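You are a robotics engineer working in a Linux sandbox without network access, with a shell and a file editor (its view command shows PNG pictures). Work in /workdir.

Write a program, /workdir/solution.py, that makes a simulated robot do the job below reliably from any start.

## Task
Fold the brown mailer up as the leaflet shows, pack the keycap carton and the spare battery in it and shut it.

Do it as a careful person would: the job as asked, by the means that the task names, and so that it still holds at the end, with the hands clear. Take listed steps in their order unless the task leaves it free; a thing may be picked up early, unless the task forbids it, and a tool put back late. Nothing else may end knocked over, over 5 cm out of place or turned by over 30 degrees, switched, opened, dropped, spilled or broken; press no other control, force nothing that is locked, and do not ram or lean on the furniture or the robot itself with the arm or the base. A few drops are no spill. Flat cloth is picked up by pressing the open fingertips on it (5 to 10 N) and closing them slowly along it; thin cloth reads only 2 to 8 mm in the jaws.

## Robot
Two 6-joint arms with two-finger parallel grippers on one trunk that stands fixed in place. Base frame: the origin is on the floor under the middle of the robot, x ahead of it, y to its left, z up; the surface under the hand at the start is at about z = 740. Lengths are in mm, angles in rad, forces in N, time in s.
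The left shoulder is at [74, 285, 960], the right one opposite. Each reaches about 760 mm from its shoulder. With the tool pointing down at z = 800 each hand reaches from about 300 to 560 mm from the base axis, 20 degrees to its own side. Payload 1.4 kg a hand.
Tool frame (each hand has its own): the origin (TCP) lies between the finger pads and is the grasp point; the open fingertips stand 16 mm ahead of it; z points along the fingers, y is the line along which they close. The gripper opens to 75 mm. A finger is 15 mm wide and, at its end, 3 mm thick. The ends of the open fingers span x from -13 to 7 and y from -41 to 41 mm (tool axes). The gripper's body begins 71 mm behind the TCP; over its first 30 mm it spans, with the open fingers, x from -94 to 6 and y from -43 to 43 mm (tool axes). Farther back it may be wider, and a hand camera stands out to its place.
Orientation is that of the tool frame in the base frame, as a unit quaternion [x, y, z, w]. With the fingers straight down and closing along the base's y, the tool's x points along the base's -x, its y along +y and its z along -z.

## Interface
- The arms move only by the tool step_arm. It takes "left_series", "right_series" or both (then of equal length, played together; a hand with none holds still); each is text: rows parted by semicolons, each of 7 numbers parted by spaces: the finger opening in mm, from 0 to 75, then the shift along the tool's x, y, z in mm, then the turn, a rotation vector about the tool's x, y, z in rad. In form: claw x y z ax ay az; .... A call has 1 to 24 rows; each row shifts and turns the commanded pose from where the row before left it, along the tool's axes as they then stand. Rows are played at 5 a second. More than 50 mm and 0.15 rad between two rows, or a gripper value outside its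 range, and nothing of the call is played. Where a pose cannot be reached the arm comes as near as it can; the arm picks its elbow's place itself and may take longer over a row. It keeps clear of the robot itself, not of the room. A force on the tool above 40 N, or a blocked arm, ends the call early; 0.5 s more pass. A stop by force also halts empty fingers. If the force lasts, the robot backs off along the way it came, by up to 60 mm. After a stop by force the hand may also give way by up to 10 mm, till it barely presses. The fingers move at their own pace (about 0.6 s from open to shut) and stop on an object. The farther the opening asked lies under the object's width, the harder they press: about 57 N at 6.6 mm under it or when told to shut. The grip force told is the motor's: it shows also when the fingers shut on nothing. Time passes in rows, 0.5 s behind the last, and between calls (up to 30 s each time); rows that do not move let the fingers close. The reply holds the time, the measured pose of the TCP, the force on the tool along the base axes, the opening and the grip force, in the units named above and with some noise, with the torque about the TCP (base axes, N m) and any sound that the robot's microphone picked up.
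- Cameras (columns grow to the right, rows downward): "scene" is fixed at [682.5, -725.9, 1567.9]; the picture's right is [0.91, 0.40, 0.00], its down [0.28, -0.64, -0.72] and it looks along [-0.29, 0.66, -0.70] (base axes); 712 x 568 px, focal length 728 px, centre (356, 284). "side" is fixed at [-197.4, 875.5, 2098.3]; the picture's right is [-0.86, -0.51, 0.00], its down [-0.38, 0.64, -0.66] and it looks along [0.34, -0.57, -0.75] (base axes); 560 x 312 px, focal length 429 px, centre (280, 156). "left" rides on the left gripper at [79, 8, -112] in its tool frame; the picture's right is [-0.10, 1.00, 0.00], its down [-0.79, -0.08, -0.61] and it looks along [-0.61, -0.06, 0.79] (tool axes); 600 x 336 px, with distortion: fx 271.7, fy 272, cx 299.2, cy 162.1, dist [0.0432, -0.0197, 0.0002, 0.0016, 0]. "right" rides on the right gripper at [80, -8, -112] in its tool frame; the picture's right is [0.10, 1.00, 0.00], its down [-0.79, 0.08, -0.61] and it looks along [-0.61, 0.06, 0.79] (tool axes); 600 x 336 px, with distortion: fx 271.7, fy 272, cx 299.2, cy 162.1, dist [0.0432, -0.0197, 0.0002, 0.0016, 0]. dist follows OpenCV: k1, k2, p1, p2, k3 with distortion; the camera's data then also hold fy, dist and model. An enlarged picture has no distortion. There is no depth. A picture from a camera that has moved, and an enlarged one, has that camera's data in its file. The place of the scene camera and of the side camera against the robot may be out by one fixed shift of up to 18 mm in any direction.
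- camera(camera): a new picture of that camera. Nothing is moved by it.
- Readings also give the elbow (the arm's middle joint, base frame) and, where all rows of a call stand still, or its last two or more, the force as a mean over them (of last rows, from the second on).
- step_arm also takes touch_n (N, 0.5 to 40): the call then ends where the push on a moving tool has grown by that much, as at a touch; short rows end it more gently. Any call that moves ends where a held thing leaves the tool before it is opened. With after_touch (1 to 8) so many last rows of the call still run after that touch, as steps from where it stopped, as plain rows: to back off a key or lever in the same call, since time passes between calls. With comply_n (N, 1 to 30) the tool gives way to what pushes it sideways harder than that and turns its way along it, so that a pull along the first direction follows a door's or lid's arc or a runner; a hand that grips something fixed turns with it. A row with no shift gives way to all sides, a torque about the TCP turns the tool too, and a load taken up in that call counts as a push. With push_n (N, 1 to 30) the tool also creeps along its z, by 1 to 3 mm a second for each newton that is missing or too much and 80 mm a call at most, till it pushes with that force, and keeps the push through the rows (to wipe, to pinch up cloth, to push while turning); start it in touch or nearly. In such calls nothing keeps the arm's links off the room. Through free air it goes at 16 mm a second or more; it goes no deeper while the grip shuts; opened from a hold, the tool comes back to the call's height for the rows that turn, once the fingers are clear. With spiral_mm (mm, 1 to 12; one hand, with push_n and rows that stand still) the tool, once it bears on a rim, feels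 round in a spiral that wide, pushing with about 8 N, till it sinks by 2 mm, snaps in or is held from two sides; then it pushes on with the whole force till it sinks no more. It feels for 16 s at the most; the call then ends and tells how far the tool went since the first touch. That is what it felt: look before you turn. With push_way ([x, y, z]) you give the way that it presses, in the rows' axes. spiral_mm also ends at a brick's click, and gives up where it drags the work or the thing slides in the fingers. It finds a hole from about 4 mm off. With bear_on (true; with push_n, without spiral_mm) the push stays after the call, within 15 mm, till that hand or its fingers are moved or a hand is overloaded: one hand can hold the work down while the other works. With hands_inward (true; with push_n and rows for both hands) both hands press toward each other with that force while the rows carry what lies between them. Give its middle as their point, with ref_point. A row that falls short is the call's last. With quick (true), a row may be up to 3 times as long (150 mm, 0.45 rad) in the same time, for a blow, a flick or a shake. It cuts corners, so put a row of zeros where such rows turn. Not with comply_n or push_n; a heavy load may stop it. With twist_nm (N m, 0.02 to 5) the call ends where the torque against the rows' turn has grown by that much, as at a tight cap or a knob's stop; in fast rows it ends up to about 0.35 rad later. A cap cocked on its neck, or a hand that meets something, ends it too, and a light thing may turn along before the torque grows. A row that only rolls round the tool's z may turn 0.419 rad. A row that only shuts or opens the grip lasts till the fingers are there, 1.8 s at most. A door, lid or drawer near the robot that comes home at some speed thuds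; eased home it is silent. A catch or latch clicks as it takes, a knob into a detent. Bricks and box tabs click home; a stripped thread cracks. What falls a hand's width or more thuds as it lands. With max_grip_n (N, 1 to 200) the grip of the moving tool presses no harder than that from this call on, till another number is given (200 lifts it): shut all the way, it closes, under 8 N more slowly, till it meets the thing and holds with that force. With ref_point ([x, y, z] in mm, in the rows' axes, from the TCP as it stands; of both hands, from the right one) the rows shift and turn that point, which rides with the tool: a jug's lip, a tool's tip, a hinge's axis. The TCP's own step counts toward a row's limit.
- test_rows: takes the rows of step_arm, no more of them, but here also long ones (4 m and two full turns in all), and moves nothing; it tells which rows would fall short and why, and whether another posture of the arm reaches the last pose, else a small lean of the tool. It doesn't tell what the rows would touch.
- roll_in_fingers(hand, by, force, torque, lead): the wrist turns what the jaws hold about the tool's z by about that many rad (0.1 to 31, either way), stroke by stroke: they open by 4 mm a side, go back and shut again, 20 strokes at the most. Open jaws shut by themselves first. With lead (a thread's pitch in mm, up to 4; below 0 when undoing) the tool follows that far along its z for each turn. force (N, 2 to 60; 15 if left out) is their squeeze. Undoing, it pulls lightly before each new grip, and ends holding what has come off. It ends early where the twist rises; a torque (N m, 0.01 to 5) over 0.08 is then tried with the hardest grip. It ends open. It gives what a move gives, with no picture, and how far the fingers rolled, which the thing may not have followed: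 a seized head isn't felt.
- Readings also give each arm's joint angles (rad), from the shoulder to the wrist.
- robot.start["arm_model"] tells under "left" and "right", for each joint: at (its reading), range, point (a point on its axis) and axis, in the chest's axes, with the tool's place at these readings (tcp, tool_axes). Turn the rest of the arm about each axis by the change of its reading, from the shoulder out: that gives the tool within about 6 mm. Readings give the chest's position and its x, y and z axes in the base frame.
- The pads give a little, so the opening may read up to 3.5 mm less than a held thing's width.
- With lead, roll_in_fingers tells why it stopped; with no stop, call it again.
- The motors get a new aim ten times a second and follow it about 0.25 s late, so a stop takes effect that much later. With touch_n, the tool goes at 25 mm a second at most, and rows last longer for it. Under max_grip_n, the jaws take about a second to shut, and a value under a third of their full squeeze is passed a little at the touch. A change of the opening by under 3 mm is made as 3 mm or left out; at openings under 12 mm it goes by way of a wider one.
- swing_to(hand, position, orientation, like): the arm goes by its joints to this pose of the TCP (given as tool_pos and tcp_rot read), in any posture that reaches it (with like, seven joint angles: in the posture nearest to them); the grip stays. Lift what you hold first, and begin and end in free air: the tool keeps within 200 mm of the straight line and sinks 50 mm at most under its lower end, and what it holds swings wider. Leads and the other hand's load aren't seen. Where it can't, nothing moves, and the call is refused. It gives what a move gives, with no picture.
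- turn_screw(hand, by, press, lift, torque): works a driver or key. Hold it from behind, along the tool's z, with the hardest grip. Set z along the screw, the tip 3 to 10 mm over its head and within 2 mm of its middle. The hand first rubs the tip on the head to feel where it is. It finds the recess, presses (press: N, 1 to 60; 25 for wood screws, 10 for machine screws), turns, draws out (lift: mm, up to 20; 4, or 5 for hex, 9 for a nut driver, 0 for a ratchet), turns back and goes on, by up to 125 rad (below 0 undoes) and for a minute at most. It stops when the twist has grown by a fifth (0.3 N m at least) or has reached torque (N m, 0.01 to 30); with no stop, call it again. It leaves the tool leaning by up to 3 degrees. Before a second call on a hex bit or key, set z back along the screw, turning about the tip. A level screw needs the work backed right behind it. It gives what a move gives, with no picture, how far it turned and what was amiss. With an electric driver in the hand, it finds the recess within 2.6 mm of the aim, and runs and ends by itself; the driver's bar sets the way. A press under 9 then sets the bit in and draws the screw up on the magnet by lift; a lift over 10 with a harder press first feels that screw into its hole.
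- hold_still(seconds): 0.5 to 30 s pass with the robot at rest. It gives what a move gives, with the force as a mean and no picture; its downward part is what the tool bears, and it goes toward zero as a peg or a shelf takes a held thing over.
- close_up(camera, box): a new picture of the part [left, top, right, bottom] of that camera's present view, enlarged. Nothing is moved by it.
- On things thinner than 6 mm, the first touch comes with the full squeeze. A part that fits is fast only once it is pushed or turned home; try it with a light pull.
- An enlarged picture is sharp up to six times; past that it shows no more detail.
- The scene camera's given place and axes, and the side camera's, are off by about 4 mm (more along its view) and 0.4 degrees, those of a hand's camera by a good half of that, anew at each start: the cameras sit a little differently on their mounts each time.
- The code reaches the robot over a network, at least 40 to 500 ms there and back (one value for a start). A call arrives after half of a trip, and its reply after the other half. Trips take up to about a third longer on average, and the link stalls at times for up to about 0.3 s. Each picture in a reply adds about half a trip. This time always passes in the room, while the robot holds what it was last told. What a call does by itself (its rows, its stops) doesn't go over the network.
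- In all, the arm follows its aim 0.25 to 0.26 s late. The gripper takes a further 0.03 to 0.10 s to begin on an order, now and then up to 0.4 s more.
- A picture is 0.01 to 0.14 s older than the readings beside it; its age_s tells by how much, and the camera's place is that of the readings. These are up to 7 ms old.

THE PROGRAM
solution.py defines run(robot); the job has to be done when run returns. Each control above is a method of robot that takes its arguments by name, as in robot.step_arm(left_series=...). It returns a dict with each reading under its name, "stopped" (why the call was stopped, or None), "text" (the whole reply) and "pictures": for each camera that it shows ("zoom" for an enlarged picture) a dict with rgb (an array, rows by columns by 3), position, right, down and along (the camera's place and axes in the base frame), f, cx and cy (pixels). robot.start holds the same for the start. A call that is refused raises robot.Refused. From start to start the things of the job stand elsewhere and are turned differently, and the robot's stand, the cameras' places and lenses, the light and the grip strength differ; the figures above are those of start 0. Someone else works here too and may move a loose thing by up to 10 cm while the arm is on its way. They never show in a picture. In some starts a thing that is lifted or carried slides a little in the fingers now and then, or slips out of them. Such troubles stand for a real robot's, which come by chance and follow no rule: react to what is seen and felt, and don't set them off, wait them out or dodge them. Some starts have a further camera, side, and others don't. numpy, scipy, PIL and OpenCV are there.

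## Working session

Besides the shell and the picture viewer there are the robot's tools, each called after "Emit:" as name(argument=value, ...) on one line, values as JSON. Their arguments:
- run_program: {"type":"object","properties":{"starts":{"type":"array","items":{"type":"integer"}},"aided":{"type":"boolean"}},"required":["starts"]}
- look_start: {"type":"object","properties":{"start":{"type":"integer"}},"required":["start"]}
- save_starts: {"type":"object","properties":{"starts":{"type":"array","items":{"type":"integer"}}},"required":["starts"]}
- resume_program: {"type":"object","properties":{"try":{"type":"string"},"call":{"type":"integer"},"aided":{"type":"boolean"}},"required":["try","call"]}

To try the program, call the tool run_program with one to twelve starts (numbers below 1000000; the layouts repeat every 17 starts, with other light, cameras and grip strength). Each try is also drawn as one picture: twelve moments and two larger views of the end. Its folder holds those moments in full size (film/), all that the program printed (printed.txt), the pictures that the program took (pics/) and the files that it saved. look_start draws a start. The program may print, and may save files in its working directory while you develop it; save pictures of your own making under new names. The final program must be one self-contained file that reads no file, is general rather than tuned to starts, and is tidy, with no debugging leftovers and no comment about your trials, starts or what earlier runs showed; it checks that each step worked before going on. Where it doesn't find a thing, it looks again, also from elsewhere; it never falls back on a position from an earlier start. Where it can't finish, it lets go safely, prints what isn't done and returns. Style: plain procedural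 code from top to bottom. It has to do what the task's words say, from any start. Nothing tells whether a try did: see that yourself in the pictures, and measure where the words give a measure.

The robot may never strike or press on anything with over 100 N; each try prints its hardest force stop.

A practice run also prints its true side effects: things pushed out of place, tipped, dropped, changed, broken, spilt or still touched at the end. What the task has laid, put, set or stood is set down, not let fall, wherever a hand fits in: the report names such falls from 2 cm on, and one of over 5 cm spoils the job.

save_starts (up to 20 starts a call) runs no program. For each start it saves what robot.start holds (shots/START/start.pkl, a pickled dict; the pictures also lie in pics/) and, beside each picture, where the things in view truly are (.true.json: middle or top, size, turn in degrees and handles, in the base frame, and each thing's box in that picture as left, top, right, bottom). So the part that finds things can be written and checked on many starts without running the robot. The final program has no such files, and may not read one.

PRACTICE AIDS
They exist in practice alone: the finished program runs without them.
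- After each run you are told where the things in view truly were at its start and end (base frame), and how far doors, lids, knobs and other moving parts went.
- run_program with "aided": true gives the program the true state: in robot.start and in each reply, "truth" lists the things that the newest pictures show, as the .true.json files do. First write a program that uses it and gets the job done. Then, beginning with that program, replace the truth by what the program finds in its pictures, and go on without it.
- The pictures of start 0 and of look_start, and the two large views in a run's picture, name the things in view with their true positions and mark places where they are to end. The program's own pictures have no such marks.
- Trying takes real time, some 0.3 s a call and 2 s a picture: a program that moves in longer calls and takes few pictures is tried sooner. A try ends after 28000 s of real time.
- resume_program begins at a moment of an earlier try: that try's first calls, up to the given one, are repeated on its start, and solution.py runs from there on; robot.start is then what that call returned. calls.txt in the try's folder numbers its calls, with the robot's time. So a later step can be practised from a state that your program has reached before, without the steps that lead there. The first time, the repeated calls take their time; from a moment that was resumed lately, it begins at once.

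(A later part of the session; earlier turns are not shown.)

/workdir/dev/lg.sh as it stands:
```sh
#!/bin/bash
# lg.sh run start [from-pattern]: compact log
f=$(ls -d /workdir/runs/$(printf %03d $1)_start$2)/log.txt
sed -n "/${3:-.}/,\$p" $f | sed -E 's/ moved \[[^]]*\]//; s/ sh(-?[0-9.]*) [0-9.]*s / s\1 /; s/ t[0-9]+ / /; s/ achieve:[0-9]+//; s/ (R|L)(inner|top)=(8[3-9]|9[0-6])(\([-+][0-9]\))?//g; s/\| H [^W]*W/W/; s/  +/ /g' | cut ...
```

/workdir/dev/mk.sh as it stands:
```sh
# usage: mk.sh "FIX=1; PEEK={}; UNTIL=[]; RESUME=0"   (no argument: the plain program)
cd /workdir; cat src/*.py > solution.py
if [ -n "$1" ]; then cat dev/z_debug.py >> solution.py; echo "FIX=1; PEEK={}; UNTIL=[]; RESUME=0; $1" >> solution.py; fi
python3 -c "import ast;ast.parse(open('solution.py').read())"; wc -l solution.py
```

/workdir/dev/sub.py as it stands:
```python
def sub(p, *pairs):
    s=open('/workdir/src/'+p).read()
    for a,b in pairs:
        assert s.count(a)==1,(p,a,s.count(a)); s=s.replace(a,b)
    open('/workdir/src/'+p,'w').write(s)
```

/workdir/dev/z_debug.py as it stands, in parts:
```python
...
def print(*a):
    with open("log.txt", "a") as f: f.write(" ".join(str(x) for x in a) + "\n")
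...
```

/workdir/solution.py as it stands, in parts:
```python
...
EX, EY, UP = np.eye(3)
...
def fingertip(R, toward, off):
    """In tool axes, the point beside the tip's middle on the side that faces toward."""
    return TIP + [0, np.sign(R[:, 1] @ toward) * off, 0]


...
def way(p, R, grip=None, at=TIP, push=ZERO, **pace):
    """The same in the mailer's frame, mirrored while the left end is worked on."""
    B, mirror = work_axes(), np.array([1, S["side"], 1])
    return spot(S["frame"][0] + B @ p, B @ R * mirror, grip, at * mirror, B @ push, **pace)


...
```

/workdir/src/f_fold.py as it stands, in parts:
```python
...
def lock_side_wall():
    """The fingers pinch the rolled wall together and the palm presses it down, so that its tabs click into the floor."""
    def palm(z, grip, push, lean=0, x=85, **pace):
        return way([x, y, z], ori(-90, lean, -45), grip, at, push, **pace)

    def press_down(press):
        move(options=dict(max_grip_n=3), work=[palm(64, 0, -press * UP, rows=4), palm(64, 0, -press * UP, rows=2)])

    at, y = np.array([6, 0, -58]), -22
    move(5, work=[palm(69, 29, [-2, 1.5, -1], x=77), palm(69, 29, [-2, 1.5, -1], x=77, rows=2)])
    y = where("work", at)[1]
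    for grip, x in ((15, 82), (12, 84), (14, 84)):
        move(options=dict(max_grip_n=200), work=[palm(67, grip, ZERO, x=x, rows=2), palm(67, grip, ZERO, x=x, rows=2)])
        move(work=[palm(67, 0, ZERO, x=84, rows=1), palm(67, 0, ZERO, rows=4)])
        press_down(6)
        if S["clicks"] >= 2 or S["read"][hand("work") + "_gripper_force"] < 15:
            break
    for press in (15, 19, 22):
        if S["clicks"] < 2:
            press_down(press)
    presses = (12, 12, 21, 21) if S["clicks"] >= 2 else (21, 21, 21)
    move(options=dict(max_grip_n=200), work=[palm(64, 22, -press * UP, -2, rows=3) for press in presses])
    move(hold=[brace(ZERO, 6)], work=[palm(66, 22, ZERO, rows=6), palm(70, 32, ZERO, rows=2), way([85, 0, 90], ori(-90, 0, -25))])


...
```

```bash
cd /workdir; python3 -W ignore dev/an.py 130 | cut -c1-330; for d in runs/130_*; do echo $d $(grep -E "GRIPLOG|heard" $d/log.txt | awk '/heard/{printf "CLICK "} /l1307|l1308|l1313/{printf "%s:%s ", substr($3,4), $5} /l1316/{printf "| "}'); tail -3 $d/log.txt | head -1 | cut -c1-100; done
```

```text
start162 OK sh0.46 | 
start163 OK sh0.66 | battery pack #280 x2
start164 OK sh0.57 | [207] moving the battery: stopped in row 3 (left hand): the held thing left the tool; the comman | battery pack #207 x3
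start165 OK sh0.53 | 
start166 OK sh0.54 | 
start167 OK sh0.68 | 
start168 OK sh0.70 | 
start169 OK sh0.73 | battery pack #232 x2
runs/130_start162 07:F54 08:F6 CLICK 13:F5 | 07:F55 CLICK 08:F5 |
The mailer is folded, packed and shut.
runs/130_start163 07:F51 08:F8 CLICK 13:F6 | 07:F52 CLICK 08:F5 |
The mailer is folded, packed and shut.
runs/130_start164 07:F57 08:F7 CLICK 13:F6 | 07:F57 08:F6 CLICK 13:F6 |
The mailer is folded, packed and shut.
runs/130_start165 07:F51 08:F5 CLICK 13:F5 | 07:F32 08:F33 07:F51 08:F6 CLICK 13:F5 |
The mailer is folded, packed and shut.
runs/130_start166 07:F51 08:F6 CLICK 13:F5 | 07:F51 CLICK 08:F6 |
The mailer is folded, packed and shut.
runs/130_start167 07:F51 08:F5 CLICK 13:F5 | 07:F51 08:F5 CLICK 13:F5 |
The mailer is folded, packed and shut.
runs/130_start168 07:F55 08:F6 CLICK 13:F6 | 07:F55 08:F5 CLICK 13:F6 |
The mailer is folded, packed and shut.
runs/130_start169 07:F59 08:F6 CLICK 13:F5 | 07:F26 08:F25 07:F59 CLICK 08:F6 |
The mailer is folded, packed and shut.
```

```bash
cd /workdir && W=170 dev/lg.sh 130 164 "battery pack" | head -16; cat src/g_pack.py
```

```text
== handle battery pack #207 t423
 item17 #210 locate:1432 battery [236.3 224. 58. ] clar 0.88 err [ 5.9 1. -0.3] z 9 tilt 0 
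 item18 #222 locate:1432 battery [370. 328.7 0. ] clar 0.76 err [ 8.6 -2.3 -0.3] z 9 tilt 0 
 lag [-4. 2. -2.] [ 0. 0. -0.]
 look19 #227 handle:1504 s0.67 box [379 0 -90] err [ 1. -2. -0.4] 
 item20 #230 locate:1432 battery [370. 328.7 0. ] clar 0.75 err [ 8.6 -2.3 -0.3] z 9 tilt 0 
 #235 stopped in row 3 (left hand): the held thing left the tool; the commanded pose is now the measured one
moving the battery: stopped in row 3 (left hand): the held thing left the tool; the commanded pose is now the measured one
 anchored [-1. 1. -1.] [-0. -2. -1.] -> [-1. 1. -1.] [ 0. 0. -0.]
 look21 #245 handle:1504 s0.64 box [379 0 -90] err [ 1. -1.9 -0.4] 
 item22 #248 locate:1432 battery [372.9 332. 0. ] clar 0.77 err [ 8.4 -2. 0.7] z 9 tilt 0 
 item23 #251 locate:1432 battery [372.9 331.3 -1. ] clar 0.74 err [ 8.4 -2.7 -0.3] z 9 tilt 0 
 look24 #262 pack:1551 s0.68 box [379 0 -90] err [ 0.8 -2.1 -0.4] front=89 
 item25 #262 pack:1551 battery [380.5 49.4 2. ] clar 0.65 err [ 4. -0.6 -0.3] z 98 tilt 10 
 look26 #274 pack:1559 s0.66 box [379 0 -90] err [ 0.6 -2.1 -0.4] 
 item27 #274 pack:1559 battery [381.4 49.6 2. ] clar 0.69 err [ 1.9 -1.4 -0.3] z 12 tilt 0 
# ---------------------------------------------------------------- packing

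PACKER = {"battery": "left", "carton": "right"}
LEANS = {"battery": (22, 32), "carton": (0, 22, 32)}
LOOKING = np.array([15, 0, -90])
# Balls that hold the hand with some room to spare: middle in the tool's axes, and radius.
BALLS = np.array([(0, -35, 0, 25), (0, 35, 0, 25), (-20, -35, -45, 40), (-20, 35, -45, 40), (-68, -20, -88, 52), (-68, 20, -88, 52),
                  (-12, -20, -88, 48), (-12, 20, -88, 48), (-44, 0, -160, 60), (35, 0, -122, 30), (85, 0, -122, 42)])


def packing(name, lean):
    """The tool's axes in the mailer's frame for setting the thing down in it."""
    return ori(-90, -10, -lean) if name == "battery" else ori(0, lean)


def in_mailer(name):
    """The thing's middle, how far it reaches from there along X and Y, and its yaw, in the mailer's frame."""
    pose = S["x"][BOX:BOX + 3]
    yaw = S[name][2] - pose[2]
    return carry(np.r_[S[name][:2], 0], pose, ZERO)[:2], abs(turn(UP, yaw))[:2, :2] @ ITEMS[name][:2] / 2, yaw


def inside(name):
    return bool(S["locked"]) and (abs(in_mailer(name)[0]) < [85, 54]).all()


def crowding(h, postures):
    """For each of these joint angles, how deep the hand's balls reach into the mailer's standing parts or the robot's trunk."""
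    (Q, t), (panels, rows, columns) = panel_poses(S["x"]), np.nonzero(FACES[:, ::8, ::8])
    card = np.einsum("nij,nj->ni", Q[panels], np.c_[8 * columns - 230, 8 * rows - 130, 0 * rows]) + t[panels]
    balls = np.array([p + BALLS[:, :3] @ R.T for p, R in (fk(h, q) for q in postures)])
    to_card = cKDTree(card[card[:, 2] > min(TABLE + 10, card[:, 2].max() - 1)]).query(balls)[0] + 100 * (card[:, 2].max() < TABLE + 10)
    to_trunk = np.linalg.norm(np.maximum(abs(balls) - [148, 405, 835], 0), axis=2)
    to_foot = np.linalg.norm(balls[..., :2] - S["arm"][h]["points"][0, :2], axis=2) - 45
    return np.maximum(BALLS[:, 3] - np.min([to_card, to_trunk, to_foot], axis=0), 0).max(1)


def go_round(h, w):
    """Swings a hand to a waypoint on the least bent way that keeps it clear of the mailer."""
    out, options = EY * (1 if h == "left" else -1), []
    for bulge in (ZERO, 50 * out, 100 * out, 150 * out, 80 * out - 60 * EX, 40 * EX + 80 * out):
        track = arc(h, w, bulge)
        options.append(((crowding(h, [row[0] for row in track]) ** 2).mean() + np.linalg.norm(bulge) / 50, track))
    play({h: min(options, key=lambda option: option[0])[1]})


def awkward(h, p, R):
    """How far the arm falls short of this pose, or the hand would come too near to something."""
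    q, miss = posture(h, spot(p + 15 * unit((p - S["arm"][h]["points"][0]) * [1, 1, 0]), R))
    return miss + crowding(h, [posture(h, spot(p, R))[0]])[0] + abs(q[5]) + 30 * max(0, abs(q[5]) - 1.9)


def from_above(name, pose, leans=(-20, 0, 22, 32, 45)):
    """The tool's axes and lean for a grasp across the thing, if possible with a lean that it can be packed with."""
    h, place, options = PACKER[name], np.r_[pose[:2], TABLE + 3], []
    for lean in leans:
        for end in (heading(pose[2]), -heading(pose[2])):
            R = tilt(frame(-UP, end), end, lean)
            trouble = max(awkward(h, p, R) for p in (place, place + R @ LOOKING))
            options.append((trouble + 4 * (lean not in LEANS[name]) + abs(lean) / 10, R, lean))
    return min(options, key=lambda option: option[0])[1:]


def grasp(name):
    if not inside(name):
        return from_above(name, S[name])
    lean = LEANS[name][0]
    return turn(UP, wrap(in_mailer(name)[2] - 90 * (name == "battery"), 180)) @ way(ZERO, packing(name, lean))["R"], lean


def look_around(name):
    """Looks for a thing over its hand's half of the table."""
    h, views = PACKER[name], []
    out = 1 if h == "left" else -1
    for x, y, roll in ((330, 380, 90), (300, 300, 180), (400, 300, 180), (300, 280, -90), (330, 260, 90)):
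        go_round(h, spot([x, y * out, TABLE + 200], ori(roll * out), 0))
        views += [photograph(h), whole_scene()]
        pose = find_item(views, name)
        if pose is not None:
            return pose
    raise Trouble("the %s is nowhere to be seen" % name)


def locate(name):
    """Brings the open hand over the thing and measures where it lies now."""
    h = PACKER[name]
    swing(hold=way([-210, -20, 145], ori(195, -20, -5)))
    for _ in range(4):
        R, believed, base = grasp(name)[0], S[name], FLOOR * inside(name)
        go_round(h, spot([*believed[:2], TABLE] + R @ LOOKING, R, 75))
        views = look() if base else [photograph(h)]
        pose, clarity = fit_item(views, name, believed, base)
        clear = clarity > (0.3 if base else 0.45)
        if not clear:
            pose = find_item(views, name, base)
        S[name] = look_around(name) if pose is None else pose
        if clear and np.linalg.norm(pose[:2] - believed[:2]) < 15 and abs(wrap(pose[2] - believed[2], 180)) < 15:
            return
    raise Trouble("the %s does not show clearly" % name)


def held(name):
    return abs(gap(PACKER[name]) + 1 - ITEMS[name][1]) < 4


def check_held(name):
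    if not held(name):
        raise Trouble("the %s is not in the fingers" % name)


def pick_up(name):
    """Gives the height of the fingertips over the thing's underside, and the hand's lean."""
    locate(name)
    h, (R, lean) = PACKER[name], grasp(name)
    z, place = 3 + 6.5 * abs(R[2, 0]), np.r_[S[name][:2], TABLE + FLOOR * inside(name)]
    opening = ITEMS[name][1] + (11 if inside(name) else 25)
    move(**{h: [spot(place + 75 * UP, R, opening)]})
    floor, place = place[2], place + settle(h, spot(place + 32 * UP, R))
    move(**{h: [spot(place + z * UP, R, mm=8)]})
    if tip(h)[2] > floor + z + 7:
        raise Trouble("a finger came down on the %s" % name)
    move(options=dict(max_grip_n=20), **{h: [spot(place + z * UP, R, 0, rows=7)]})
    check_held(name)
    S["carrying"] = name
    move(**{h: [spot(place + (z + 12) * UP, R, mm=5)]})
    check_held(name)
    return z, lean


def set_down(name, place, R, lift):
    h = PACKER[name]
    aim = place + settle(h, spot(place + 8 * UP, R))
    move(**{h: [spot(aim - UP, R, mm=4)]})
    check_held(name)
    if tip(h)[2] > place[2] + 16:
        raise Trouble("the %s has come down on something" % name)
    S["carrying"], S[name] = None, np.r_[place[:2], np.degrees(np.arctan2(R[1, 1], R[0, 1])) + 90]
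    move(**{h: [spot(aim - UP, R, ITEMS[name][1] + 6, rows=4), spot(aim + 35 * UP, R, mm=10), spot(aim + lift, R)]})


def handle(name, step, done):
    """Moves a thing until it is seen to lie as it should; one that got away is looked for and taken again."""
    h, seen = PACKER[name], True
    S["side"] = 1 if h == "right" else -1
    for _ in range(10):
        if seen and done(name):
            return
        try:
            if not seen:
                locate(name)
            if not done(name):
                step(name)
            seen = True
            go_round(h, way([150, -20, 145], ori(-15, 14, -5), 0))
            rest()
        except Trouble as trouble:
            print("moving the %s: %s" % (name, trouble))
            carried, S["carrying"], seen = S["carrying"], None, False
            if carried and held(name):
                recover()
            else:
                S[name][:2] = tip(h)[:2] if carried else S[name][:2]
                come_away()
        find_mailer()
    raise Trouble("could not put the %s in its place" % name)


def clearance(name, places):
    return cKDTree(S["swept"][:, :2]).query(places[..., :2])[0] - ITEMS[name][0] / 2


def spare_place(name):
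    """A place well on the table and within the hand's reach, where the blank and the fingers will not come."""
    places, base = table_grid(0, 10).reshape(-1, 3), S["arm"][PACKER[name]]["points"][0, :2]
    lacking = [55 - clearance(name, places), 1.5 * (80 - margin("support", places)), 340 - places[:, 0],
               0.7 * (np.linalg.norm(places[:, :2] - base, axis=1) - 470)]
    return places[(np.linalg.norm(places[:, :2] - [370, 1.1 * base[1]], axis=1) + (np.maximum(lacking, 0) ** 2).sum(0)).argmin()]


def out_of_the_way(name):
    return clearance(name, S[name]) > 22 or np.linalg.norm(S[name][:2] - spare_place(name)[:2]) < 20


def put_aside(name, taken=None):
    h, place, (z, lean) = PACKER[name], spare_place(name), taken or pick_up(name)
    R = from_above(name, np.r_[place[:2], 0], [lean])[0]
    go_round(h, spot(place + (z + 20) * UP, R))
    set_down(name, place + z * UP, R, R @ LOOKING)
    locate(name)


def packed(name):
    """The thing lies clear of where the wings and the tuck come down, and the battery leaves room for the carton."""
    middle, half, _ = in_mailer(name)
    return (middle - half > [-73, -44]).all() and (middle + half < [-24 if name == "battery" else 73, 53]).all()


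def pack(name):
    """The battery goes crosswise at the left end, the carton lengthwise beside it."""
    slide_mailer(S["place"], 1.7)
    h, was_inside = PACKER[name], inside(name)
    x, last_x, y = (48, 48.5, 4) if name == "battery" else ((S["filled to"] + 78) / 2, S["filled to"] + 46, 2)
    z, lean = pick_up(name)
    if lean not in LEANS[name]:
        return put_aside(name, (z, lean))
    R, slid = packing(name, lean), ZERO
    if not was_inside:
        go_round(h, way([235, -10, z + 20], R))
        move(work=[way([185, -10, z + 20], R), way([170, -10, z + 90], R), way([x, y - 4, z + 90], R)])
        check_held(name)
        seen, clarity = fit_item([look()[HANDS.index(h)]], name, tip(h), tip(h)[2] - TABLE - z)
        use_frame()
        along = work_axes() @ (EY if name == "battery" else EX)
        slid = along * np.clip((seen[:2] - tip(h)[:2]) @ along[:2], -20, 20) * (clarity > 0.3)
    above, goal = way([x, y, z], R), way([last_x, y, z + FLOOR], R)
    for height in (28, 11) if was_inside else (85, 28, 11):
        settle(h, dict(above, p=above["p"] - slid + height * UP))
    set_down(name, goal["p"] - slid, goal["R"], work_axes() @ [0, -8, 90])
    S[name] = fit_item(look(), name, goal["p"], FLOOR)[0]
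```

```bash
cd /workdir && d=$(ls -d runs/*_start118 | tail -1); echo $d; ls $d/pics | head -8; python3 - <<E
import cv2,numpy as np,glob
fs=sorted(glob.glob("$d/pics/*_left.png"))[:6]; gs=sorted(glob.glob("$d/pics/*_right.png"))[:6]
ims=[cv2.resize(cv2.imread(f),(400,224)) for f in fs[1:4]]; jm=[cv2.resize(cv2.imread(f),(400,224)) for f in gs[1:4]]
cv2.imwrite("/tmp/w.png",np.vstack([np.hstack(ims),np.hstack(jm)]))
for f in fs: 
    a=cv2.imread(f); print(f[-14:],a.mean((0,1)).round(),(a.min(2)>250).mean().round(2))
E
```

```text
runs/112_start118
000_left.json
000_left.png
000_right.json
000_right.png
000_scene.json
000_scene.png
000_side.json
000_side.png
s/000_left.png [231. 239. 244.] 0.7
s/002_left.png [213. 222. 228.] 0.59
s/006_left.png [237. 243. 246.] 0.74
s/010_left.png [236. 241. 244.] 0.76
s/014_left.png [213. 223. 229.] 0.61
s/018_left.png [208. 220. 229.] 0.61
```

View /tmp/w.png

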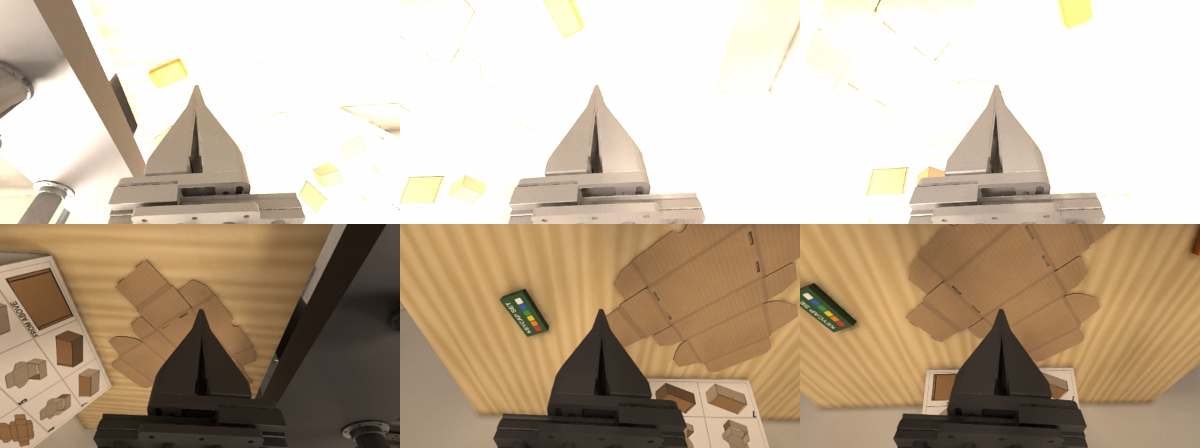

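```bash
cd /workdir && cat src/c_see.py
```

```text
# ---------------------------------------------------------------- seeing
# One vector S["x"] holds all that is estimated: for each arm six errors each of its foot, its joints' readings and
# its camera's mount; six of the scene camera's mount; the mailer's x, y and yaw; and the angles of its creases.

SLOT = {"left": 0, "right": 18, "scene": 36}
BOX = 42
CREASE = {name: BOX + 3 + i for i, name in enumerate(NAMES[1:])}
SIZE = BOX + 3 + len(CREASE)
FIRST_GUESS = np.r_[np.tile(np.eye(18)[4] * -0.75, 2), np.zeros(SIZE - 36)]
FIRST_DOUBT = np.array(([2, 2, 2.5, 0.2, 0.3, 0.2, 0.6, 0.35, 0.35, 2, 2, 2] + [2] * 3 + [0.15] * 3) * 2 + [12] * 3 + [0.5] * 3)
BINS = 8


def make_view(picture, camera):
    """A picture's colours as logarithms, where it shows the dark hands, its edges, and the camera's mount."""
    logs = cv2.GaussianBlur(np.log(picture["rgb"].astype(np.float32) + 8), (0, 0), 0.7)
    colour = np.dstack([logs.mean(2), 6 * (logs[..., 0] - logs[..., 1]), 4 * (logs[..., 1] - logs[..., 2])])
    smooth = cv2.GaussianBlur(colour, (0, 0), 1.5)
    tint = smooth[..., 1] / 6 + smooth[..., 2] / 4
    dark = cv2.morphologyEx(((smooth[..., 0] < 4.45) & (tint < 0.36)).astype(np.uint8), cv2.MORPH_OPEN, np.ones((5, 5)))
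    view = dict(camera=camera, rgb=picture["rgb"], colour=colour, tint=tint, dark=cv2.dilate(dark, np.ones((9, 9))) > 0,
                f=np.array([picture["f"], picture.get("fy", picture["f"])]), centre=np.array([picture["cx"], picture["cy"]]),
                lens=picture.get("dist", [0] * 5), p=np.array(picture["position"], float), doubt=0.02,
                R=np.column_stack([picture[axis] for axis in ("right", "down", "along")]))
    if camera in HANDS:
        p, R = read_pose(camera)
        view.update(q=true_joints(camera) - offsets(camera), p=R.T @ (view["p"] - p), R=R.T @ view["R"],
                    doubt=0.08 + 0.04 * np.linalg.norm(S["push"][camera]))
    return aim_view(view, S["x"])


def twist(axis, point):
    return np.radians(np.hstack([cross(point, axis), axis]))


def aim_view(view, x, own=np.zeros(6)):
    """Puts the camera where the estimate has it; notes how it moves with each of its parameters."""
    k = SLOT[view["camera"]]
    mount, p, R, twists = x[k:k + 6] + own, ZERO, np.eye(3), []
    if view["camera"] in HANDS:
        p, R, points, axes = chain(view["camera"], view["q"] + np.radians(x[k + 6:k + 12] + own), x[k:k + 6])
        mount, twists = x[k + 12:k + 18], [np.eye(3, 6), twist(np.eye(3), points[0]), twist(axes, points)]
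    view["eye"] = p + R @ (view["p"] + mount[:3])
    view["axes"] = R @ rot(np.radians(mount[3:])) @ view["R"]
    view["twists"] = np.vstack(twists + [R.T @ np.eye(3, 6), twist(R.T, view["eye"])])
    return view


def project(view, points, hands=True):
    """Pixel positions, and whether they lie in the picture and, unless hands is false, clear of the dark hands."""
    d = (points - view["eye"]) @ view["axes"]
    ahead = d[..., 2] > 0.5 * np.linalg.norm(d, axis=-1)
    x, y = np.moveaxis(d[..., :2] / np.where(ahead, d[..., 2], 1e4)[..., None], -1, 0)
    k1, k2, p1, p2, k3 = view["lens"]
    r2 = x * x + y * y
    scale = 1 + r2 * (k1 + r2 * (k2 + r2 * k3)) + 2 * (p1 * y + p2 * x)
    uv = view["centre"] + view["f"] * np.stack([x * scale + p2 * r2, y * scale + p1 * r2], -1)
    inside = (uv > 3).all(-1) & (uv < np.array(view["dark"].shape[::-1]) - 3).all(-1)
    return uv, ahead & inside & ~(hands & view["dark"][pixel(view, uv)])


def pixel(view, uv):
    rows, columns = view["dark"].shape
    return np.clip(uv[..., 1], 0, rows - 1).astype(int), np.clip(uv[..., 0], 0, columns - 1).astype(int)


def sample(image, uv):
    flat = uv.reshape(-1, 2).astype(np.float32) - 0.5
    padded = np.vstack([flat, np.zeros((500 - len(flat) % 500, 2), np.float32)]).reshape(-1, 500, 2)
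    values = cv2.remap(image, padded[..., 0], padded[..., 1], cv2.INTER_LINEAR, borderMode=cv2.BORDER_REPLICATE)
    return values.reshape(-1, *image.shape[2:])[:len(flat)].reshape(uv.shape[:-1] + image.shape[2:])


def panel_poses(x):
    poses = folded({name: x[i] for name, i in CREASE.items()}, turn(UP, x[BOX + 2]), np.array([x[BOX], x[BOX + 1], TABLE]))
    return np.array([R for R, _ in poses.values()]), np.array([p for _, p in poses.values()])


def visible_edges(x, eye):
    """The cut edges and bent creases that can be seen from eye: their panels, points and directions."""
    Q, t = panel_poses(x)
    panel, crease = RIM[:, 0].astype(int), RIM[:, 5] > 0
    local_eye = np.einsum("pji,pj->pi", Q, eye - t) - 1.5 * UP
    flat, out = np.c_[RIM[:, 1:3], 0 * panel], np.c_[RIM[:, 3:5], 0 * panel]
    sight = local_eye[panel] - flat
    near, facing = np.sign(sight[:, 2:]) * UP, (sight * out).sum(1)
    bend = np.radians(x[BOX + 2 + panel]) * crease
    outside = (sight[:, 2] < 0) | (facing * np.sin(bend) > sight[:, 2] * np.cos(bend))
    corner = out * np.sin(bend / 2)[:, None] - UP * np.cos(bend / 2)[:, None]
    groups = [(~crease, near), (~crease & (facing > 0), -near), ((bend > 0.7) & outside, corner)]
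    index = np.concatenate([np.flatnonzero(use) for use, _ in groups])
    panel, flat = panel[index], flat[index] + 1.5 * (UP + np.vstack([off[use] for use, off in groups]))
    points = np.einsum("nij,nj->ni", Q[panel], flat) + t[panel]
    rays = (points - eye) @ Q
    part = -local_eye[:, 2:] / np.where(abs(rays[..., 2]) < 1e-6, 1e-6, rays[..., 2])
    hit = np.clip(local_eye[:, None, :2] + part[..., None] * rays[..., :2] + [230.5, 130.5], 0, [459, 419]).astype(int)
    before = (part > 0) & ((1 - part) * np.linalg.norm(points - eye, axis=1) > 4) & (abs(local_eye[:, 2:] + rays[..., 2]) > 1.6)
    seen = ~(before & (FACES[np.arange(len(Q))[:, None], hit[..., 1], hit[..., 0]] > 0)).any(0)
    walled_in = np.array(["ear" in name and x[CREASE[name.split()[0] + " inner"]] > 70 for name in NAMES])
    seen &= ~walled_in[panel] & (points[:, 2] > TABLE - 0.5)
    return panel[seen], points[seen], np.einsum("nij,nj->ni", Q[panel], cross(UP, out[index]))[seen]


def in_picture(view, x):
    """The visible edge points that fall in the picture, with their pixels and their directions there."""
    panel, points, along = visible_edges(x, view["eye"])
    uv, ok = project(view, points)
    step = project(view, points[ok] + along[ok])[0] - uv[ok]
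    return panel[ok], points[ok], uv[ok], step / (np.linalg.norm(step, axis=1)[:, None] + 1e-9)


def edge_offsets(view, uv, along, width):
    """How far across each of the model's edges the picture shows one, within about width pixels; and how surely."""
    offsets_tried = np.arange(-np.ceil(3 * width) - 1, np.ceil(3 * width) + 1.1, 0.5)
    probes = uv[:, None] + offsets_tried[:, None] * (along[:, ::-1] * [1, -1])[:, None]
    profile = sum(sample(view["colour"], probes + k * along[:, None]) for k in (-2, 0, 2)) / 3
    strength = np.linalg.norm(profile[:, 4:] - profile[:, :-4], axis=2) * ~view["dark"][pixel(view, probes[:, 2:-2])]
    strength = np.minimum(strength, 0.5) ** 2
    weight = (strength / (strength.max(1, keepdims=True) + 0.01)) ** 1.5 * np.exp(-0.5 * (offsets_tried[2:-2] / width) ** 2)
    total = weight.sum(1)
    return weight @ offsets_tried[2:-2] / (total + 1e-9), total / (total + 0.3)


def edge_rows(view, x, width, seen_at=None):
    """The edges' misses in pixels, their weights, and how they change with the estimate."""
    panel, points, uv, along = in_picture(view, x)
    across = along[:, ::-1] * [1, -1]
    if seen_at is None:
        miss, weight = edge_offsets(view, uv, along, width)
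        weight = weight / np.sqrt(1 + (2 * miss / width) ** 2)
    else:
        miss, weight = ((project(view, carry(points, x[BOX:BOX + 3], seen_at))[0] - uv) * across).sum(1), np.ones(len(uv))
    slope = np.stack([((project(view, points + 0.1 * e)[0] - uv) * across).sum(1) for e in np.eye(3)], 1) * 10
    wrench = np.hstack([slope, cross(points, slope)])
    Q, t = panel_poses(x)
    creases = [twist(Q[i] @ [out[1], -out[0], 0], Q[i] @ [*at, 1.5] + t[i])
               for i, (_, at, out, _) in list(enumerate(PANELS.values()))[1:]]
    J, k = np.zeros((len(uv), SIZE)), SLOT[view["camera"]]
    J[:, k:k + len(view["twists"])] = -wrench @ view["twists"].T
    J[:, BOX:BOX + 3] = np.c_[slope[:, :2], wrench @ twist(UP, t[0])]
    J[:, BOX + 3:] = wrench @ np.array(creases).T * CARRIED[panel]
    return J, miss, weight / max(width, 2) ** 2


def carry(points, old, new):
    """Points that ride along as the mailer goes from one pose to another."""
    return (points - [old[0], old[1], 0]) @ turn(UP, new[2] - old[2]).T + [new[0], new[1], 0]


def fit(views, doubt, widths=(3, 3, 2, 2, 1.5, 1.5, 1, 1, 1), learn=False):
    """Draws the estimate onto the pictures' edges; doubt is how far the mailer's pose and angles may be out."""
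    count = SIZE + 6 * len(views)
    prior = np.diag(1 / np.r_[np.ones(BOX), doubt, np.repeat([view["doubt"] for view in views], 6)] ** 2)
    prior[:BOX, :BOX] = np.linalg.inv(S["doubt"])
    first = np.r_[S["x"], np.zeros(count - SIZE)]
    x = first.copy()
    for width in widths:
        H, pull = prior.copy(), prior @ (first - x)
        for i, view in enumerate(views):
            own, k = slice(SIZE + 6 * i, SIZE + 6 * i + 6), SLOT[view["camera"]] + 6 * (view["camera"] in HANDS)
            rows, miss, weight = edge_rows(aim_view(view, x, x[own]), x, width, view.get("seen at") if width > 4 else None)
            J = np.hstack([rows, np.zeros((len(rows), count - SIZE))])
            J[:, own] = rows[:, k:k + 6]
            H += J.T @ (J * weight[:, None])
            pull += J.T @ (weight * miss)
        x += np.linalg.solve(H, pull)
    S["x"][BOX:] = x[BOX:SIZE]
    if learn:
        S["x"][:BOX], S["doubt"] = x[:BOX], np.linalg.inv(H)[:BOX, :BOX]


def evidence(view, reach):
    """For each direction, from -1 to 1 at each pixel: does an edge run that way within reach pixels?"""
    if reach not in view:
        smooth = cv2.GaussianBlur(view["colour"], (0, 0), 0.8)
        dx, dy = cv2.Sobel(smooth, -1, 1, 0) / 8, cv2.Sobel(smooth, -1, 0, 1) / 8
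        xx, xy, yy = [cv2.GaussianBlur((a * b).sum(2) * ~view["dark"], (0, 0), 1.2) for a, b in ((dx, dx), (dx, dy), (dy, dy))]
        maps = []
        for c, s in zip(*cos_sin(np.arange(BINS) * 360 / BINS)):
            lined_up = np.sqrt(np.maximum(float(c) * (yy - xx) - 2 * float(s) * xy - 0.6 * (xx + yy), 0) / 0.4)
            near = cv2.dilate(lined_up, cv2.getStructuringElement(cv2.MORPH_ELLIPSE, (2 * reach - 1,) * 2))
            maps.append(cv2.GaussianBlur(np.clip(np.log2(near / 0.025 + 1e-3), -1, 1), (0, 0), 0.5 * reach))
        view[reach] = np.array(maps)
    return view[reach]


def direction_bin(along):
    return np.round(np.arctan2(along[..., 1], along[..., 0]) / np.pi * BINS).astype(int) % BINS


def agreement(views, x, reach=2):
    """For each panel, the edge evidence along it and the number of its points in view."""
    total, count = np.zeros(len(NAMES)), np.zeros(len(NAMES))
    for view in views:
        panel, _, uv, along = in_picture(view, x)
        total += np.bincount(panel, evidence(view, reach)[(direction_bin(along), *pixel(view, uv))], len(NAMES))
        count += np.bincount(panel, minlength=len(NAMES))
    return total, count


def top_view(view, image, grid):
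    uv, ok = project(view, grid)
    return sample(image, uv), ok


def table_grid(height, cell):
    x, y = np.meshgrid(np.arange(0, 900, cell), np.arange(-750, 750, cell), indexing="ij")
    return np.dstack([x, y, np.full(x.shape, TABLE + height)])


def outline_scores(view, yaws, cell=4):
    """How well the flat blank's outline fits this picture, for each yaw and each place of its middle on the table."""
    colour, ok = top_view(view, cv2.GaussianBlur(view["colour"], (0, 0), 1), table_grid(2, cell))
    card = cv2.GaussianBlur(colour @ np.float32([-0.5, 1, -0.5]), (0, 0), 1)
    slope = np.dstack([cv2.Sobel(card, -1, 0, 1), cv2.Sobel(card, -1, 1, 0)]) / 8
    slope *= (cv2.erode(ok.astype(np.uint8), np.ones((3, 3))) / (np.linalg.norm(slope, axis=2) + 0.03))[..., None]
    blank, scores = np.pad(FACES.max(0), ((160, 0), (60, 60))).astype(np.float32), []
    blank = cv2.morphologyEx(blank, cv2.MORPH_CLOSE, np.ones((5, 5)))
    blank = cv2.resize(blank, None, fx=1 / cell, fy=1 / cell, interpolation=cv2.INTER_AREA).T
    for yaw in yaws:
        turned = cv2.warpAffine(blank, cv2.getRotationMatrix2D((len(blank) // 2,) * 2, float(yaw), 1), blank.shape)
        edges = [cv2.Sobel(turned, -1, 0, 1) / 8, cv2.Sobel(turned, -1, 1, 0) / 8]
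        scores.append(sum(cv2.filter2D(slope[..., i], -1, edges[i], borderType=cv2.BORDER_CONSTANT) for i in (0, 1)))
    return np.array(scores)


def best_pose(scores, yaws, cell=4):
    k, i, j = np.unravel_index(scores.argmax(), scores.shape)
    return np.array([i * cell, j * cell - 750, yaws[k]], float)


def find_blank(views):
    """Searches the whole table for the flat blank."""
    yaws = np.arange(-180, 180, 4)
    total = sum(np.array([cv2.dilate(layer, np.ones((9, 9))) for layer in outline_scores(view, yaws)]) for view in views)
    S["x"][BOX:BOX + 3] = best_pose(total, yaws)


def fit_blank(views):
    """Fits the flat blank's pose, and with it what is wrong in the joints' readings and the cameras' mounts."""
    pose, yaws = S["x"][BOX:BOX + 3], S["x"][BOX + 2] + np.arange(-10, 11, 2)
    nearby = np.linalg.norm(table_grid(0, 4)[..., :2] - pose[:2], axis=2) < 60
    for view in views:
        view["seen at"] = best_pose(outline_scores(aim_view(view, S["x"]), yaws) * nearby, yaws)
    fit(views, np.r_[50, 50, 10, np.full(len(CREASE), 0.1)], (5, 4, 4, 4, 3, 3, 3, 2, 2, 1.5, 1.5, 1, 1, 1), learn=True)
```

```bash
cd /workdir && bash dev/mk.sh && awk 'length>136' solution.py | wc -l; grep -nE "#|\"\"\"" solution.py | grep -iE "trial|start [0-9]|run [0-9]|earlier|debug|practice|truth|layout" ; grep -nE "open\(|pickle|truth|import |time\." solution.py; grep -n "print(" solution.py; python3 - <<'E'
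import ast,re
s=open('/workdir/solution.py').read(); t=ast.parse(s)
names=[n.name for n in t.body if isinstance(n,(ast.FunctionDef,ast.ClassDef))]+[x.id for n in t.body if isinstance(n,ast.Assign) for tg in n.targets for x in ast.walk(tg) if isinstance(x,ast.Name)]
print("unused:",[n for n in names if len(re.findall(r'\b%s\b'%n,s))<2], "dups:",[n for n in set(names) if names.count(n)>1])
E
cat src/h_shut.py
```

```text
1845 solution.py
1
7:from contextlib import suppress
9:import cv2
10:import numpy as np
11:from scipy.spatial import cKDTree
12:from scipy.spatial.transform import Rotation
933:    """The next pose on the way: the blank is turned where there is room for it, a part of the turn at a time."""
829:        print("%s: looking again" % trouble)
1010:            print("sliding the mailer: %s" % trouble)
1497:            print("moving the %s: %s" % (name, trouble))
1781:            print("%s: %s" % (task, trouble))
1842:            print("Stopped: %s. Not done: %s." % (trouble, ", ".join(name for name, _ in steps[done:])))
1845:    print("The mailer is folded, packed and shut.")
unused: [] dups: []
# ---------------------------------------------------------------- shutting

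WING_FOLDED = 87


def fold_wing(attempt):
    """One finger of the open hand folds the wing far over, while the other one backs the lid."""
    (Q, t), (c, s), peak = panel("lid"), cos_sin(68), 160 + 4 * attempt

    def on_lid(x, z, grip, push=ZERO, up=44, yaw=15, back=0, **pace):
        R = Q @ turn(-EY, yaw) @ turn(-EX, back) @ frame([-s, -c, 0], np.array([c, -s, 0]))
        return way(Q @ [x, 115 + up, 1.5 + z] + t, R, grip, fingertip(R, Q[:, 2], grip / 2), Q @ push, on_pad=True, **pace)

    def behind(angle, grip, push, off, skew=0, r=40, **more):
        radial, across = swung(EX, angle)
        point = 76.7 * EX + r * radial - off * across
        return on_lid(point[0], point[2], grip, push * swung(EX, angle + skew)[1], **more)

    def braced(*ways):
        ways = [dict(w, rows=w.get("rows", 4)) for w in ways]
        move(work=ways, hold=[brace(-(work_axes().T @ w["push"]) * [0.8, 0.8, 0] - UP, w["rows"]) for w in ways])

    suspect({"lid": LID_BACK, "wing": (0, 120)})
    move(hold=hold_down(np.array([-6, -8, 19]), ori(180, -30, -16), 75), work=[way([200, 0, 130], ori(0, 35, -5), 50)])
    move(work=[on_lid(175, 10, 50, up=90, yaw=30), on_lid(160, -15, 50, up=65, yaw=30, back=12),
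               on_lid(122, -22, 50, yaw=30, back=12, mm=15)])
    braced(behind(0, 50, 1, 11, 45, 43, yaw=30, back=12, rows=2), behind(18, 50, 4, 4, 40, yaw=30, back=12),
           behind(35, 50, 4.2, 3, 30, yaw=30, back=12), behind(55, 50, 4, 3, 20, yaw=25, back=8))
    grip, end = 52 * cos_sin(peak - 15)[1] + 3, 52 * swung(EX, peak)[0]
    braced(behind(90, 54, 3.8, 1.5), behind(120, 50, 4, 1.5, -20, up=48), on_lid(43, 33, grip + 4, [-3.5, 0, -1], 52),
           on_lid(69.7 + end[0], end[2] - 0.5, grip, [-1.5, 0, 0], 55, rows=3))
    wait(3)
    braced(on_lid(42, 48, 60, up=55), on_lid(62, 63, 72, up=55, rows=3))
    move(work=[on_lid(110, 68, 72, up=58), on_lid(165, 56, 66, up=85)])
    move(hold=let_go(75), work=[way([200, 0, 130], ori(0, 35, -5), 0)])
    expect({"wing": 90, "lid": angle("lid") - 1})


WIDE, TUCKED = 130, 116
# As the lid comes down: how far it stands open, how far from their creases the fingers touch the tuck and the lid,
# how far the fingertip stands off the lid, the hand's lean, and its push toward the back.
CLOSING = np.array([(18, 23, 65, 0, 45, 1.3), (31, 30, 65, 0, 45, 1.3), (45, 35, 65, 0, 50, 0.6), (60, 39, 65, 0, 55, 0),
                    (85, 40, 76, 0, 55, 0), (100, 41, 84, 0, 55, -0.2), (WIDE, 42, 88, 9, 55, -0.8)])


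def astride(opening, down=3, up=0, off=0, tuck=TUCKED, **pace):
    """One fingertip of the right hand on the tuck and the other one on the lid, which stands open by opening."""
    on_tuck, on_lid, clear, lean, push = [np.interp(opening, CLOSING[:, 0], column) for column in CLOSING.T[1:]]
    (along_lid, across_lid), (along_tuck, across_tuck) = swung(-EY, opening), swung(-EY, opening - tuck)
    front = 105 * along_lid + on_tuck * along_tuck + 1.5 * across_tuck
    span = on_lid * along_lid + (clear + off) * across_lid - front
    z = ori(0, lean, min(-3, -np.degrees(np.arctan2(span[2], span[1]))))[:, 2]
    span[0] = -(span @ z) / z[0]
    R, grip = frame(z, cross(-span, z)), min(75, np.linalg.norm(span))
    return way(front + [24, 53, 62.5 + up], R, grip, fingertip(R, -EY, grip / 2) + 6.5 * EX,
               down * np.array([0, push / 3, -1]), on_pad=True, **pace)


def fold_tuck():
    """The left hand pinches the tuck and bends it forward, leaning the lid back; the right hand takes it over."""
    (c, s), now = cos_sin(46), 90 - angle("lid")
    square, first = frame([-s, -c, 0], np.array([c, -s, 0])), np.clip(angle("tuck"), now - 98, now - 14)

    def pinch(opening, tuck, grip, down=0, back=0, out=0, r=38, **pace):
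        poses = folded(dict(back=90, lid=90 - opening, tuck=tuck))
        Q, t = poses["tuck"]
        at = TIP + square.T @ (out * square[:, 2] - r * EY)
        return way(Q @ [14, 220, 1.5] + t, Q @ square, grip, at, poses["lid"][0] @ [0, -down, -back], **pace)

    S["side"], steadied = -1, first < 35
    parked, leant = way([-170, 20, 150], ori(180, -40, -10), 50), ori(180, -28, -12)
    move(hold=hold_down(np.array([-32, -8, 19]), leant, 75) if steadied else [parked], work=[way([150, -10, 170], ori(0, 40, -10), 50)])
    move(work=[pinch(now, first + 9 * steadied, 50, out=80), pinch(now, first, 50, mm=15)])
    move(work=[pinch(now, first, 0, rows=5), pinch(now, first, 0, rows=3)])
    if not 1 < gap("work") < 4:
        raise Trouble("the tuck is not between the fingers")
    move(work=[pinch(now + 4, first + 12 * steadied, 0, 3, 1, rows=3), pinch(WIDE, max(first, 54), 0, 4, 2, rows=6)])
    if steadied:
        move(hold=let_go(25) + [way([-72, -14, 95], leant), parked])
    move(work=[pinch(WIDE, TUCKED, 0, 4, 1.8, rows=10)])
    expect({"lid": 90 - WIDE, "tuck": TUCKED})
    ease = [pinch(WIDE, TUCKED, 0, 1, 1.2, rows=5)]
    leave = [pinch(WIDE, TUCKED, 16, rows=4), pinch(WIDE, TUCKED - 2, 16, r=70, out=15, mm=12), pinch(WIDE, 100, 16, r=77, out=50)]
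    S["side"] = 1
    move(work=[way([130, 50, 190], ori(0, 50, -5)), astride(WIDE, 0, 35, 14), astride(WIDE, 0, 10, 10, mm=15)])
    move(work=[astride(WIDE, 2.3, off=2, rows=5)], hold=ease)
    move(work=[astride(WIDE, 2.7, off=2, rows=4)], hold=leave[:1])
    trim("right")
    move(work=[astride(WIDE, rows=2)], hold=leave[1:])


def push_tuck_in():
    """The tuck has sprung out of a half shut lid: a fingertip pushes it toward the hinge, while the other hand holds the mailer."""
    now, first = 90 - angle("lid"), angle("tuck")
    toward = -work_axes() @ swung(-EY, now - 24)[0]
    move(hold=[way([-130, -20, 140], ori(230, -20, -15))] + hold_down(np.array([-86, -10, 64]), ori(270, -22, -20), 60),
         work=[way([130, -20, 190], ori(0, 45, -5), 70), astride(now, 0, 35, 14, first), astride(now, 0, 6, 14, first, mm=12)])
    parts = np.linspace(0.2, 1, 5)
    move(work=[dict(astride(now, 0, 0, 14, first + (TUCKED - first) * t), push=3 * t * toward, rows=3) for t in parts],
         hold=[brace(-2 * t * EY, 3) for t in parts])
    for opening in np.linspace(now, 19, int(now / 7)):
        move(8, work=[dict(astride(opening), push=2.5 * toward - 1.5 * UP)])
        trim("right")
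    move(hold=let_go(60), work=[astride(19, rows=5)])


def lower_lid():
    """The right hand brings the lid down, keeping the tuck bent, while the left hand's camera watches."""
    move(hold=[way([-150, -20, 150], ori(195, -24, -5), 75)])
    for opening in (121, 110, 100, 90, 80, 71, 63, 56, 49, 42, 36, 30, 24, 19):
        trim("right")
        move(8, work=[astride(opening)])
        expect({"lid": 88 - opening})
        suspect({"lid": (-42, max(95 - opening, 20))})
        if opening > 33:
            glance({"lid": (64 - opening, 99 - opening), "tuck": (72, 141)}, "left")
            use_frame()
            if angle("tuck") < 103 or angle("lid") < 72 - opening:
                raise Trouble("the lid or its tuck does not follow the fingers")


def shut_lid(attempt):
    S["side"] = 1
    R = work_axes().T @ astride(24)["R"]

    def on_lid(opening, push=0, up=0, **pace):
        along, across = swung(-EY, opening)
        return way([24, 53, 62.5 + up] + 65 * along + 1.5 * across, R, 75, fingertip(R, EY, 37.5) + 6.5 * EX,
                   -push * across, on_pad=True, **pace)

    suspect({"lid": (-42, 45), "tuck": (0, 111)})
    opening = 90 - angle("lid")
    if opening > 85:
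        fold_tuck()
    try:
        if opening > 85:
            lower_lid()
        elif opening > 30:
            push_tuck_in()
        else:
            move(work=[on_lid(opening, up=50), on_lid(opening, up=5, mm=12)])
        suspect({"lid": (-42, 93)})
        for opening in np.linspace(min(opening, 17), 0, 4):
            trim("right")
            move(6, work=[on_lid(opening, 3, rows=8 if S["grip"]["right"] < 70 else None)])
        move(work=[on_lid(0, 10)])
        wait(10 + 5 * attempt)
        expect({"lid": 90, "tuck": 90, "left wing": 90, "right wing": 90})
    finally:
        S["trim"]["right"] = np.zeros(6)
        p, R = tip("right"), fk("right", S["q"]["right"])[1]
        move(10, work=[spot(p, R, 75, rows=4), spot(p + 30 * UP, R), spot(p + 50 * UP - 70 * R[:, 2], R, mm=30)])
        S["trail"] = []
```

```bash
cd /workdir && awk 'length>136 {print FILENAME":"FNR": "length": "$0}' src/*.py; sed -n 1,3p src/d_look.py; sed -n 118,200p src/d_look.py
```

```text
src/f_fold.py:86: 143:         return way([63, -54, 0] + (r - 3 * attempt) * radial, R, grip, fingertip(R, -EY, grip / 2) + 6 * EX, push * across, mm=mm, on_pad=True)
def photograph(camera):
    """A view from a hand's camera, or the part of the scene camera's view that holds the mailer."""
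    if camera != "scene":
def find_mailer():
    """Looks at the mailer; where it does not show as expected, looks again from higher up and searches all around."""
    try:
        look()
    except Trouble as trouble:
        print("%s: looking again" % trouble)
        use_frame([370, 0, -90])
        move(work=[way([170, -20, 220], ori(0, 10, -5), 0)], hold=[way([-170, -20, 220], ori(180, -10, -5), 0)])
        search_pose([aim_view(view, S["x"]) for view in (photograph("left"), photograph("right"), whole_scene())], 300, 20, 14)
        suspect({name: (angle(name) - 45, angle(name) + 45) for name in CREASE if abs(angle(name)) > 8 and name not in S["ranges"]})
        look()


# ---------------------------------------------------------------- the things to be packed

ITEMS = {"battery": (70, 38, 18), "carton": (95, 50, 17)}
FLOOR = 3


def item_tone(view, name):
    """How far each pixel's colour is from the table's toward the orange battery's or the green carton's, up to 1."""
    if name not in view:
        red = cv2.GaussianBlur(view["colour"][..., 1], (0, 0), 1)
        red -= np.median(red[(view["tint"] > 0.3) & ~view["dark"]])
        view[name] = np.clip(red / 1.8 if name == "battery" else -red / 1.6, 0, 1)
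    return view[name]


def behind_wall(eye, points):
    """Whether the line of sight to these points inside the mailer misses its opening."""
    crossing = points + (eye - points) * (TABLE + 63 - points[..., 2:]) / (eye - points)[..., 2:]
    return (abs(carry(crossing, S["x"][BOX:BOX + 3], ZERO)[..., :2]) > [77, 50]).any(-1)


def item_scores(view, name, poses, base, margin):
    """For each pose and side of the thing, how much more its colour shows just inside its outline than outside."""
    length, width, height = ITEMS[name]
    out = np.repeat([EX, EY, -EX, -EY], 9, 0)
    rim = (out + cross(UP, out) * np.tile(np.linspace(-0.8, 0.8, 9), 4)[:, None]) * [length / 2, width / 2, 0]
    inner, outer = [carry_all(rim + out * d, ZERO, poses) for d in (-margin, margin)]
    hides_foot = ((view["eye"] - inner) * (outer - inner)).sum(2, keepdims=True) < 0
    tones = []
    for points in (inner, outer):
        points = points + UP * (TABLE + base + height * hides_foot)
        uv, ok = project(view, points, hands=False)
        if base == FLOOR:
            ok &= ~behind_wall(view["eye"], points)
        tones.append(np.where(ok, sample(item_tone(view, name), uv), np.nan))
    return np.nan_to_num(tones[0] - tones[1]).reshape(-1, 4, 9).mean(2)


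def fit_item(views, name, place, base=0):
    """The thing's pose near place, and how clearly its two worst opposite sides show."""
    pose, turns = np.r_[place[:2], 0], np.arange(0, 180, 10)
    for step in (6, 2, 0.7):
        poses = pose_grid(pose, step * np.arange(-4, 5), turns)
        sides = np.array([item_scores(view, name, poses, base, max(step, 2.5)) for view in views])
        best = sides.sum((0, 2)).argmax()
        pose, turns = poses[best], step * np.arange(-3, 4) / 2
    return pose, sides[:, best].max(0).reshape(2, 2).mean(0).min()


def find_item(views, name, base=0):
    """Searches the table within reach for the thing; None where it does not show."""
    grid, votes, found = table_grid(base + 12, 5), 0, []
    for view in views:
        uv, ok = project(view, grid, hands=False)
        votes = votes + ok * (sample(item_tone(view, name), uv) > 0.85)
    votes = cv2.GaussianBlur(votes.astype(np.float32), (0, 0), 3) * (grid[..., 0] > 90) * (grid[..., 0] < 720)
    for _ in range(3):
        place = grid.reshape(-1, 3)[votes.argmax()]
        votes *= np.linalg.norm(grid - place, axis=2) > 60
        found.append(fit_item(views, name, place, base))
    pose, clarity = max(found, key=lambda candidate: candidate[1])
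    return pose if clarity > 0.4 else None
```

```bash
cd /workdir && python3 - <<'E'
exec(open('dev/sub.py').read())
sub('f_fold.py',('''        return way([63, -54, 0] + (r - 3 * attempt) * radial, R, grip, fingertip(R, -EY, grip / 2) + 6 * EX, push * across, mm=mm, on_pad=True)
''','''        return way([63, -54, 0] + (r - 3 * attempt) * radial, R, grip, fingertip(R, -EY, grip / 2) + 6 * EX, push * across,
                   mm=mm, on_pad=True)
'''),('''    """The fingers pinch the rolled wall together and the palm presses it down, so that its tabs click into the floor."""
''','''    """The fingers pinch the rolled wall together and the palm presses it down, so that its tabs click into the floor.

    The wall only slides down in an eased grip, so a pinch that does not ease is made anew."""
'''))
E
bash dev/mk.sh && awk 'length>136' solution.py | wc -l && cp solution.py dev/final_candidate.py && md5sum solution.py && tail -5 solution.py
```

```text
1848 solution.py
0
e13e7506a0a6ad8d5f2bb69ecf44c277  solution.py
        except Trouble as trouble:
            print("Stopped: %s. Not done: %s." % (trouble, ", ".join(name for name, _ in steps[done:])))
            lift_off()
            return
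    print("The mailer is folded, packed and shut.")
```

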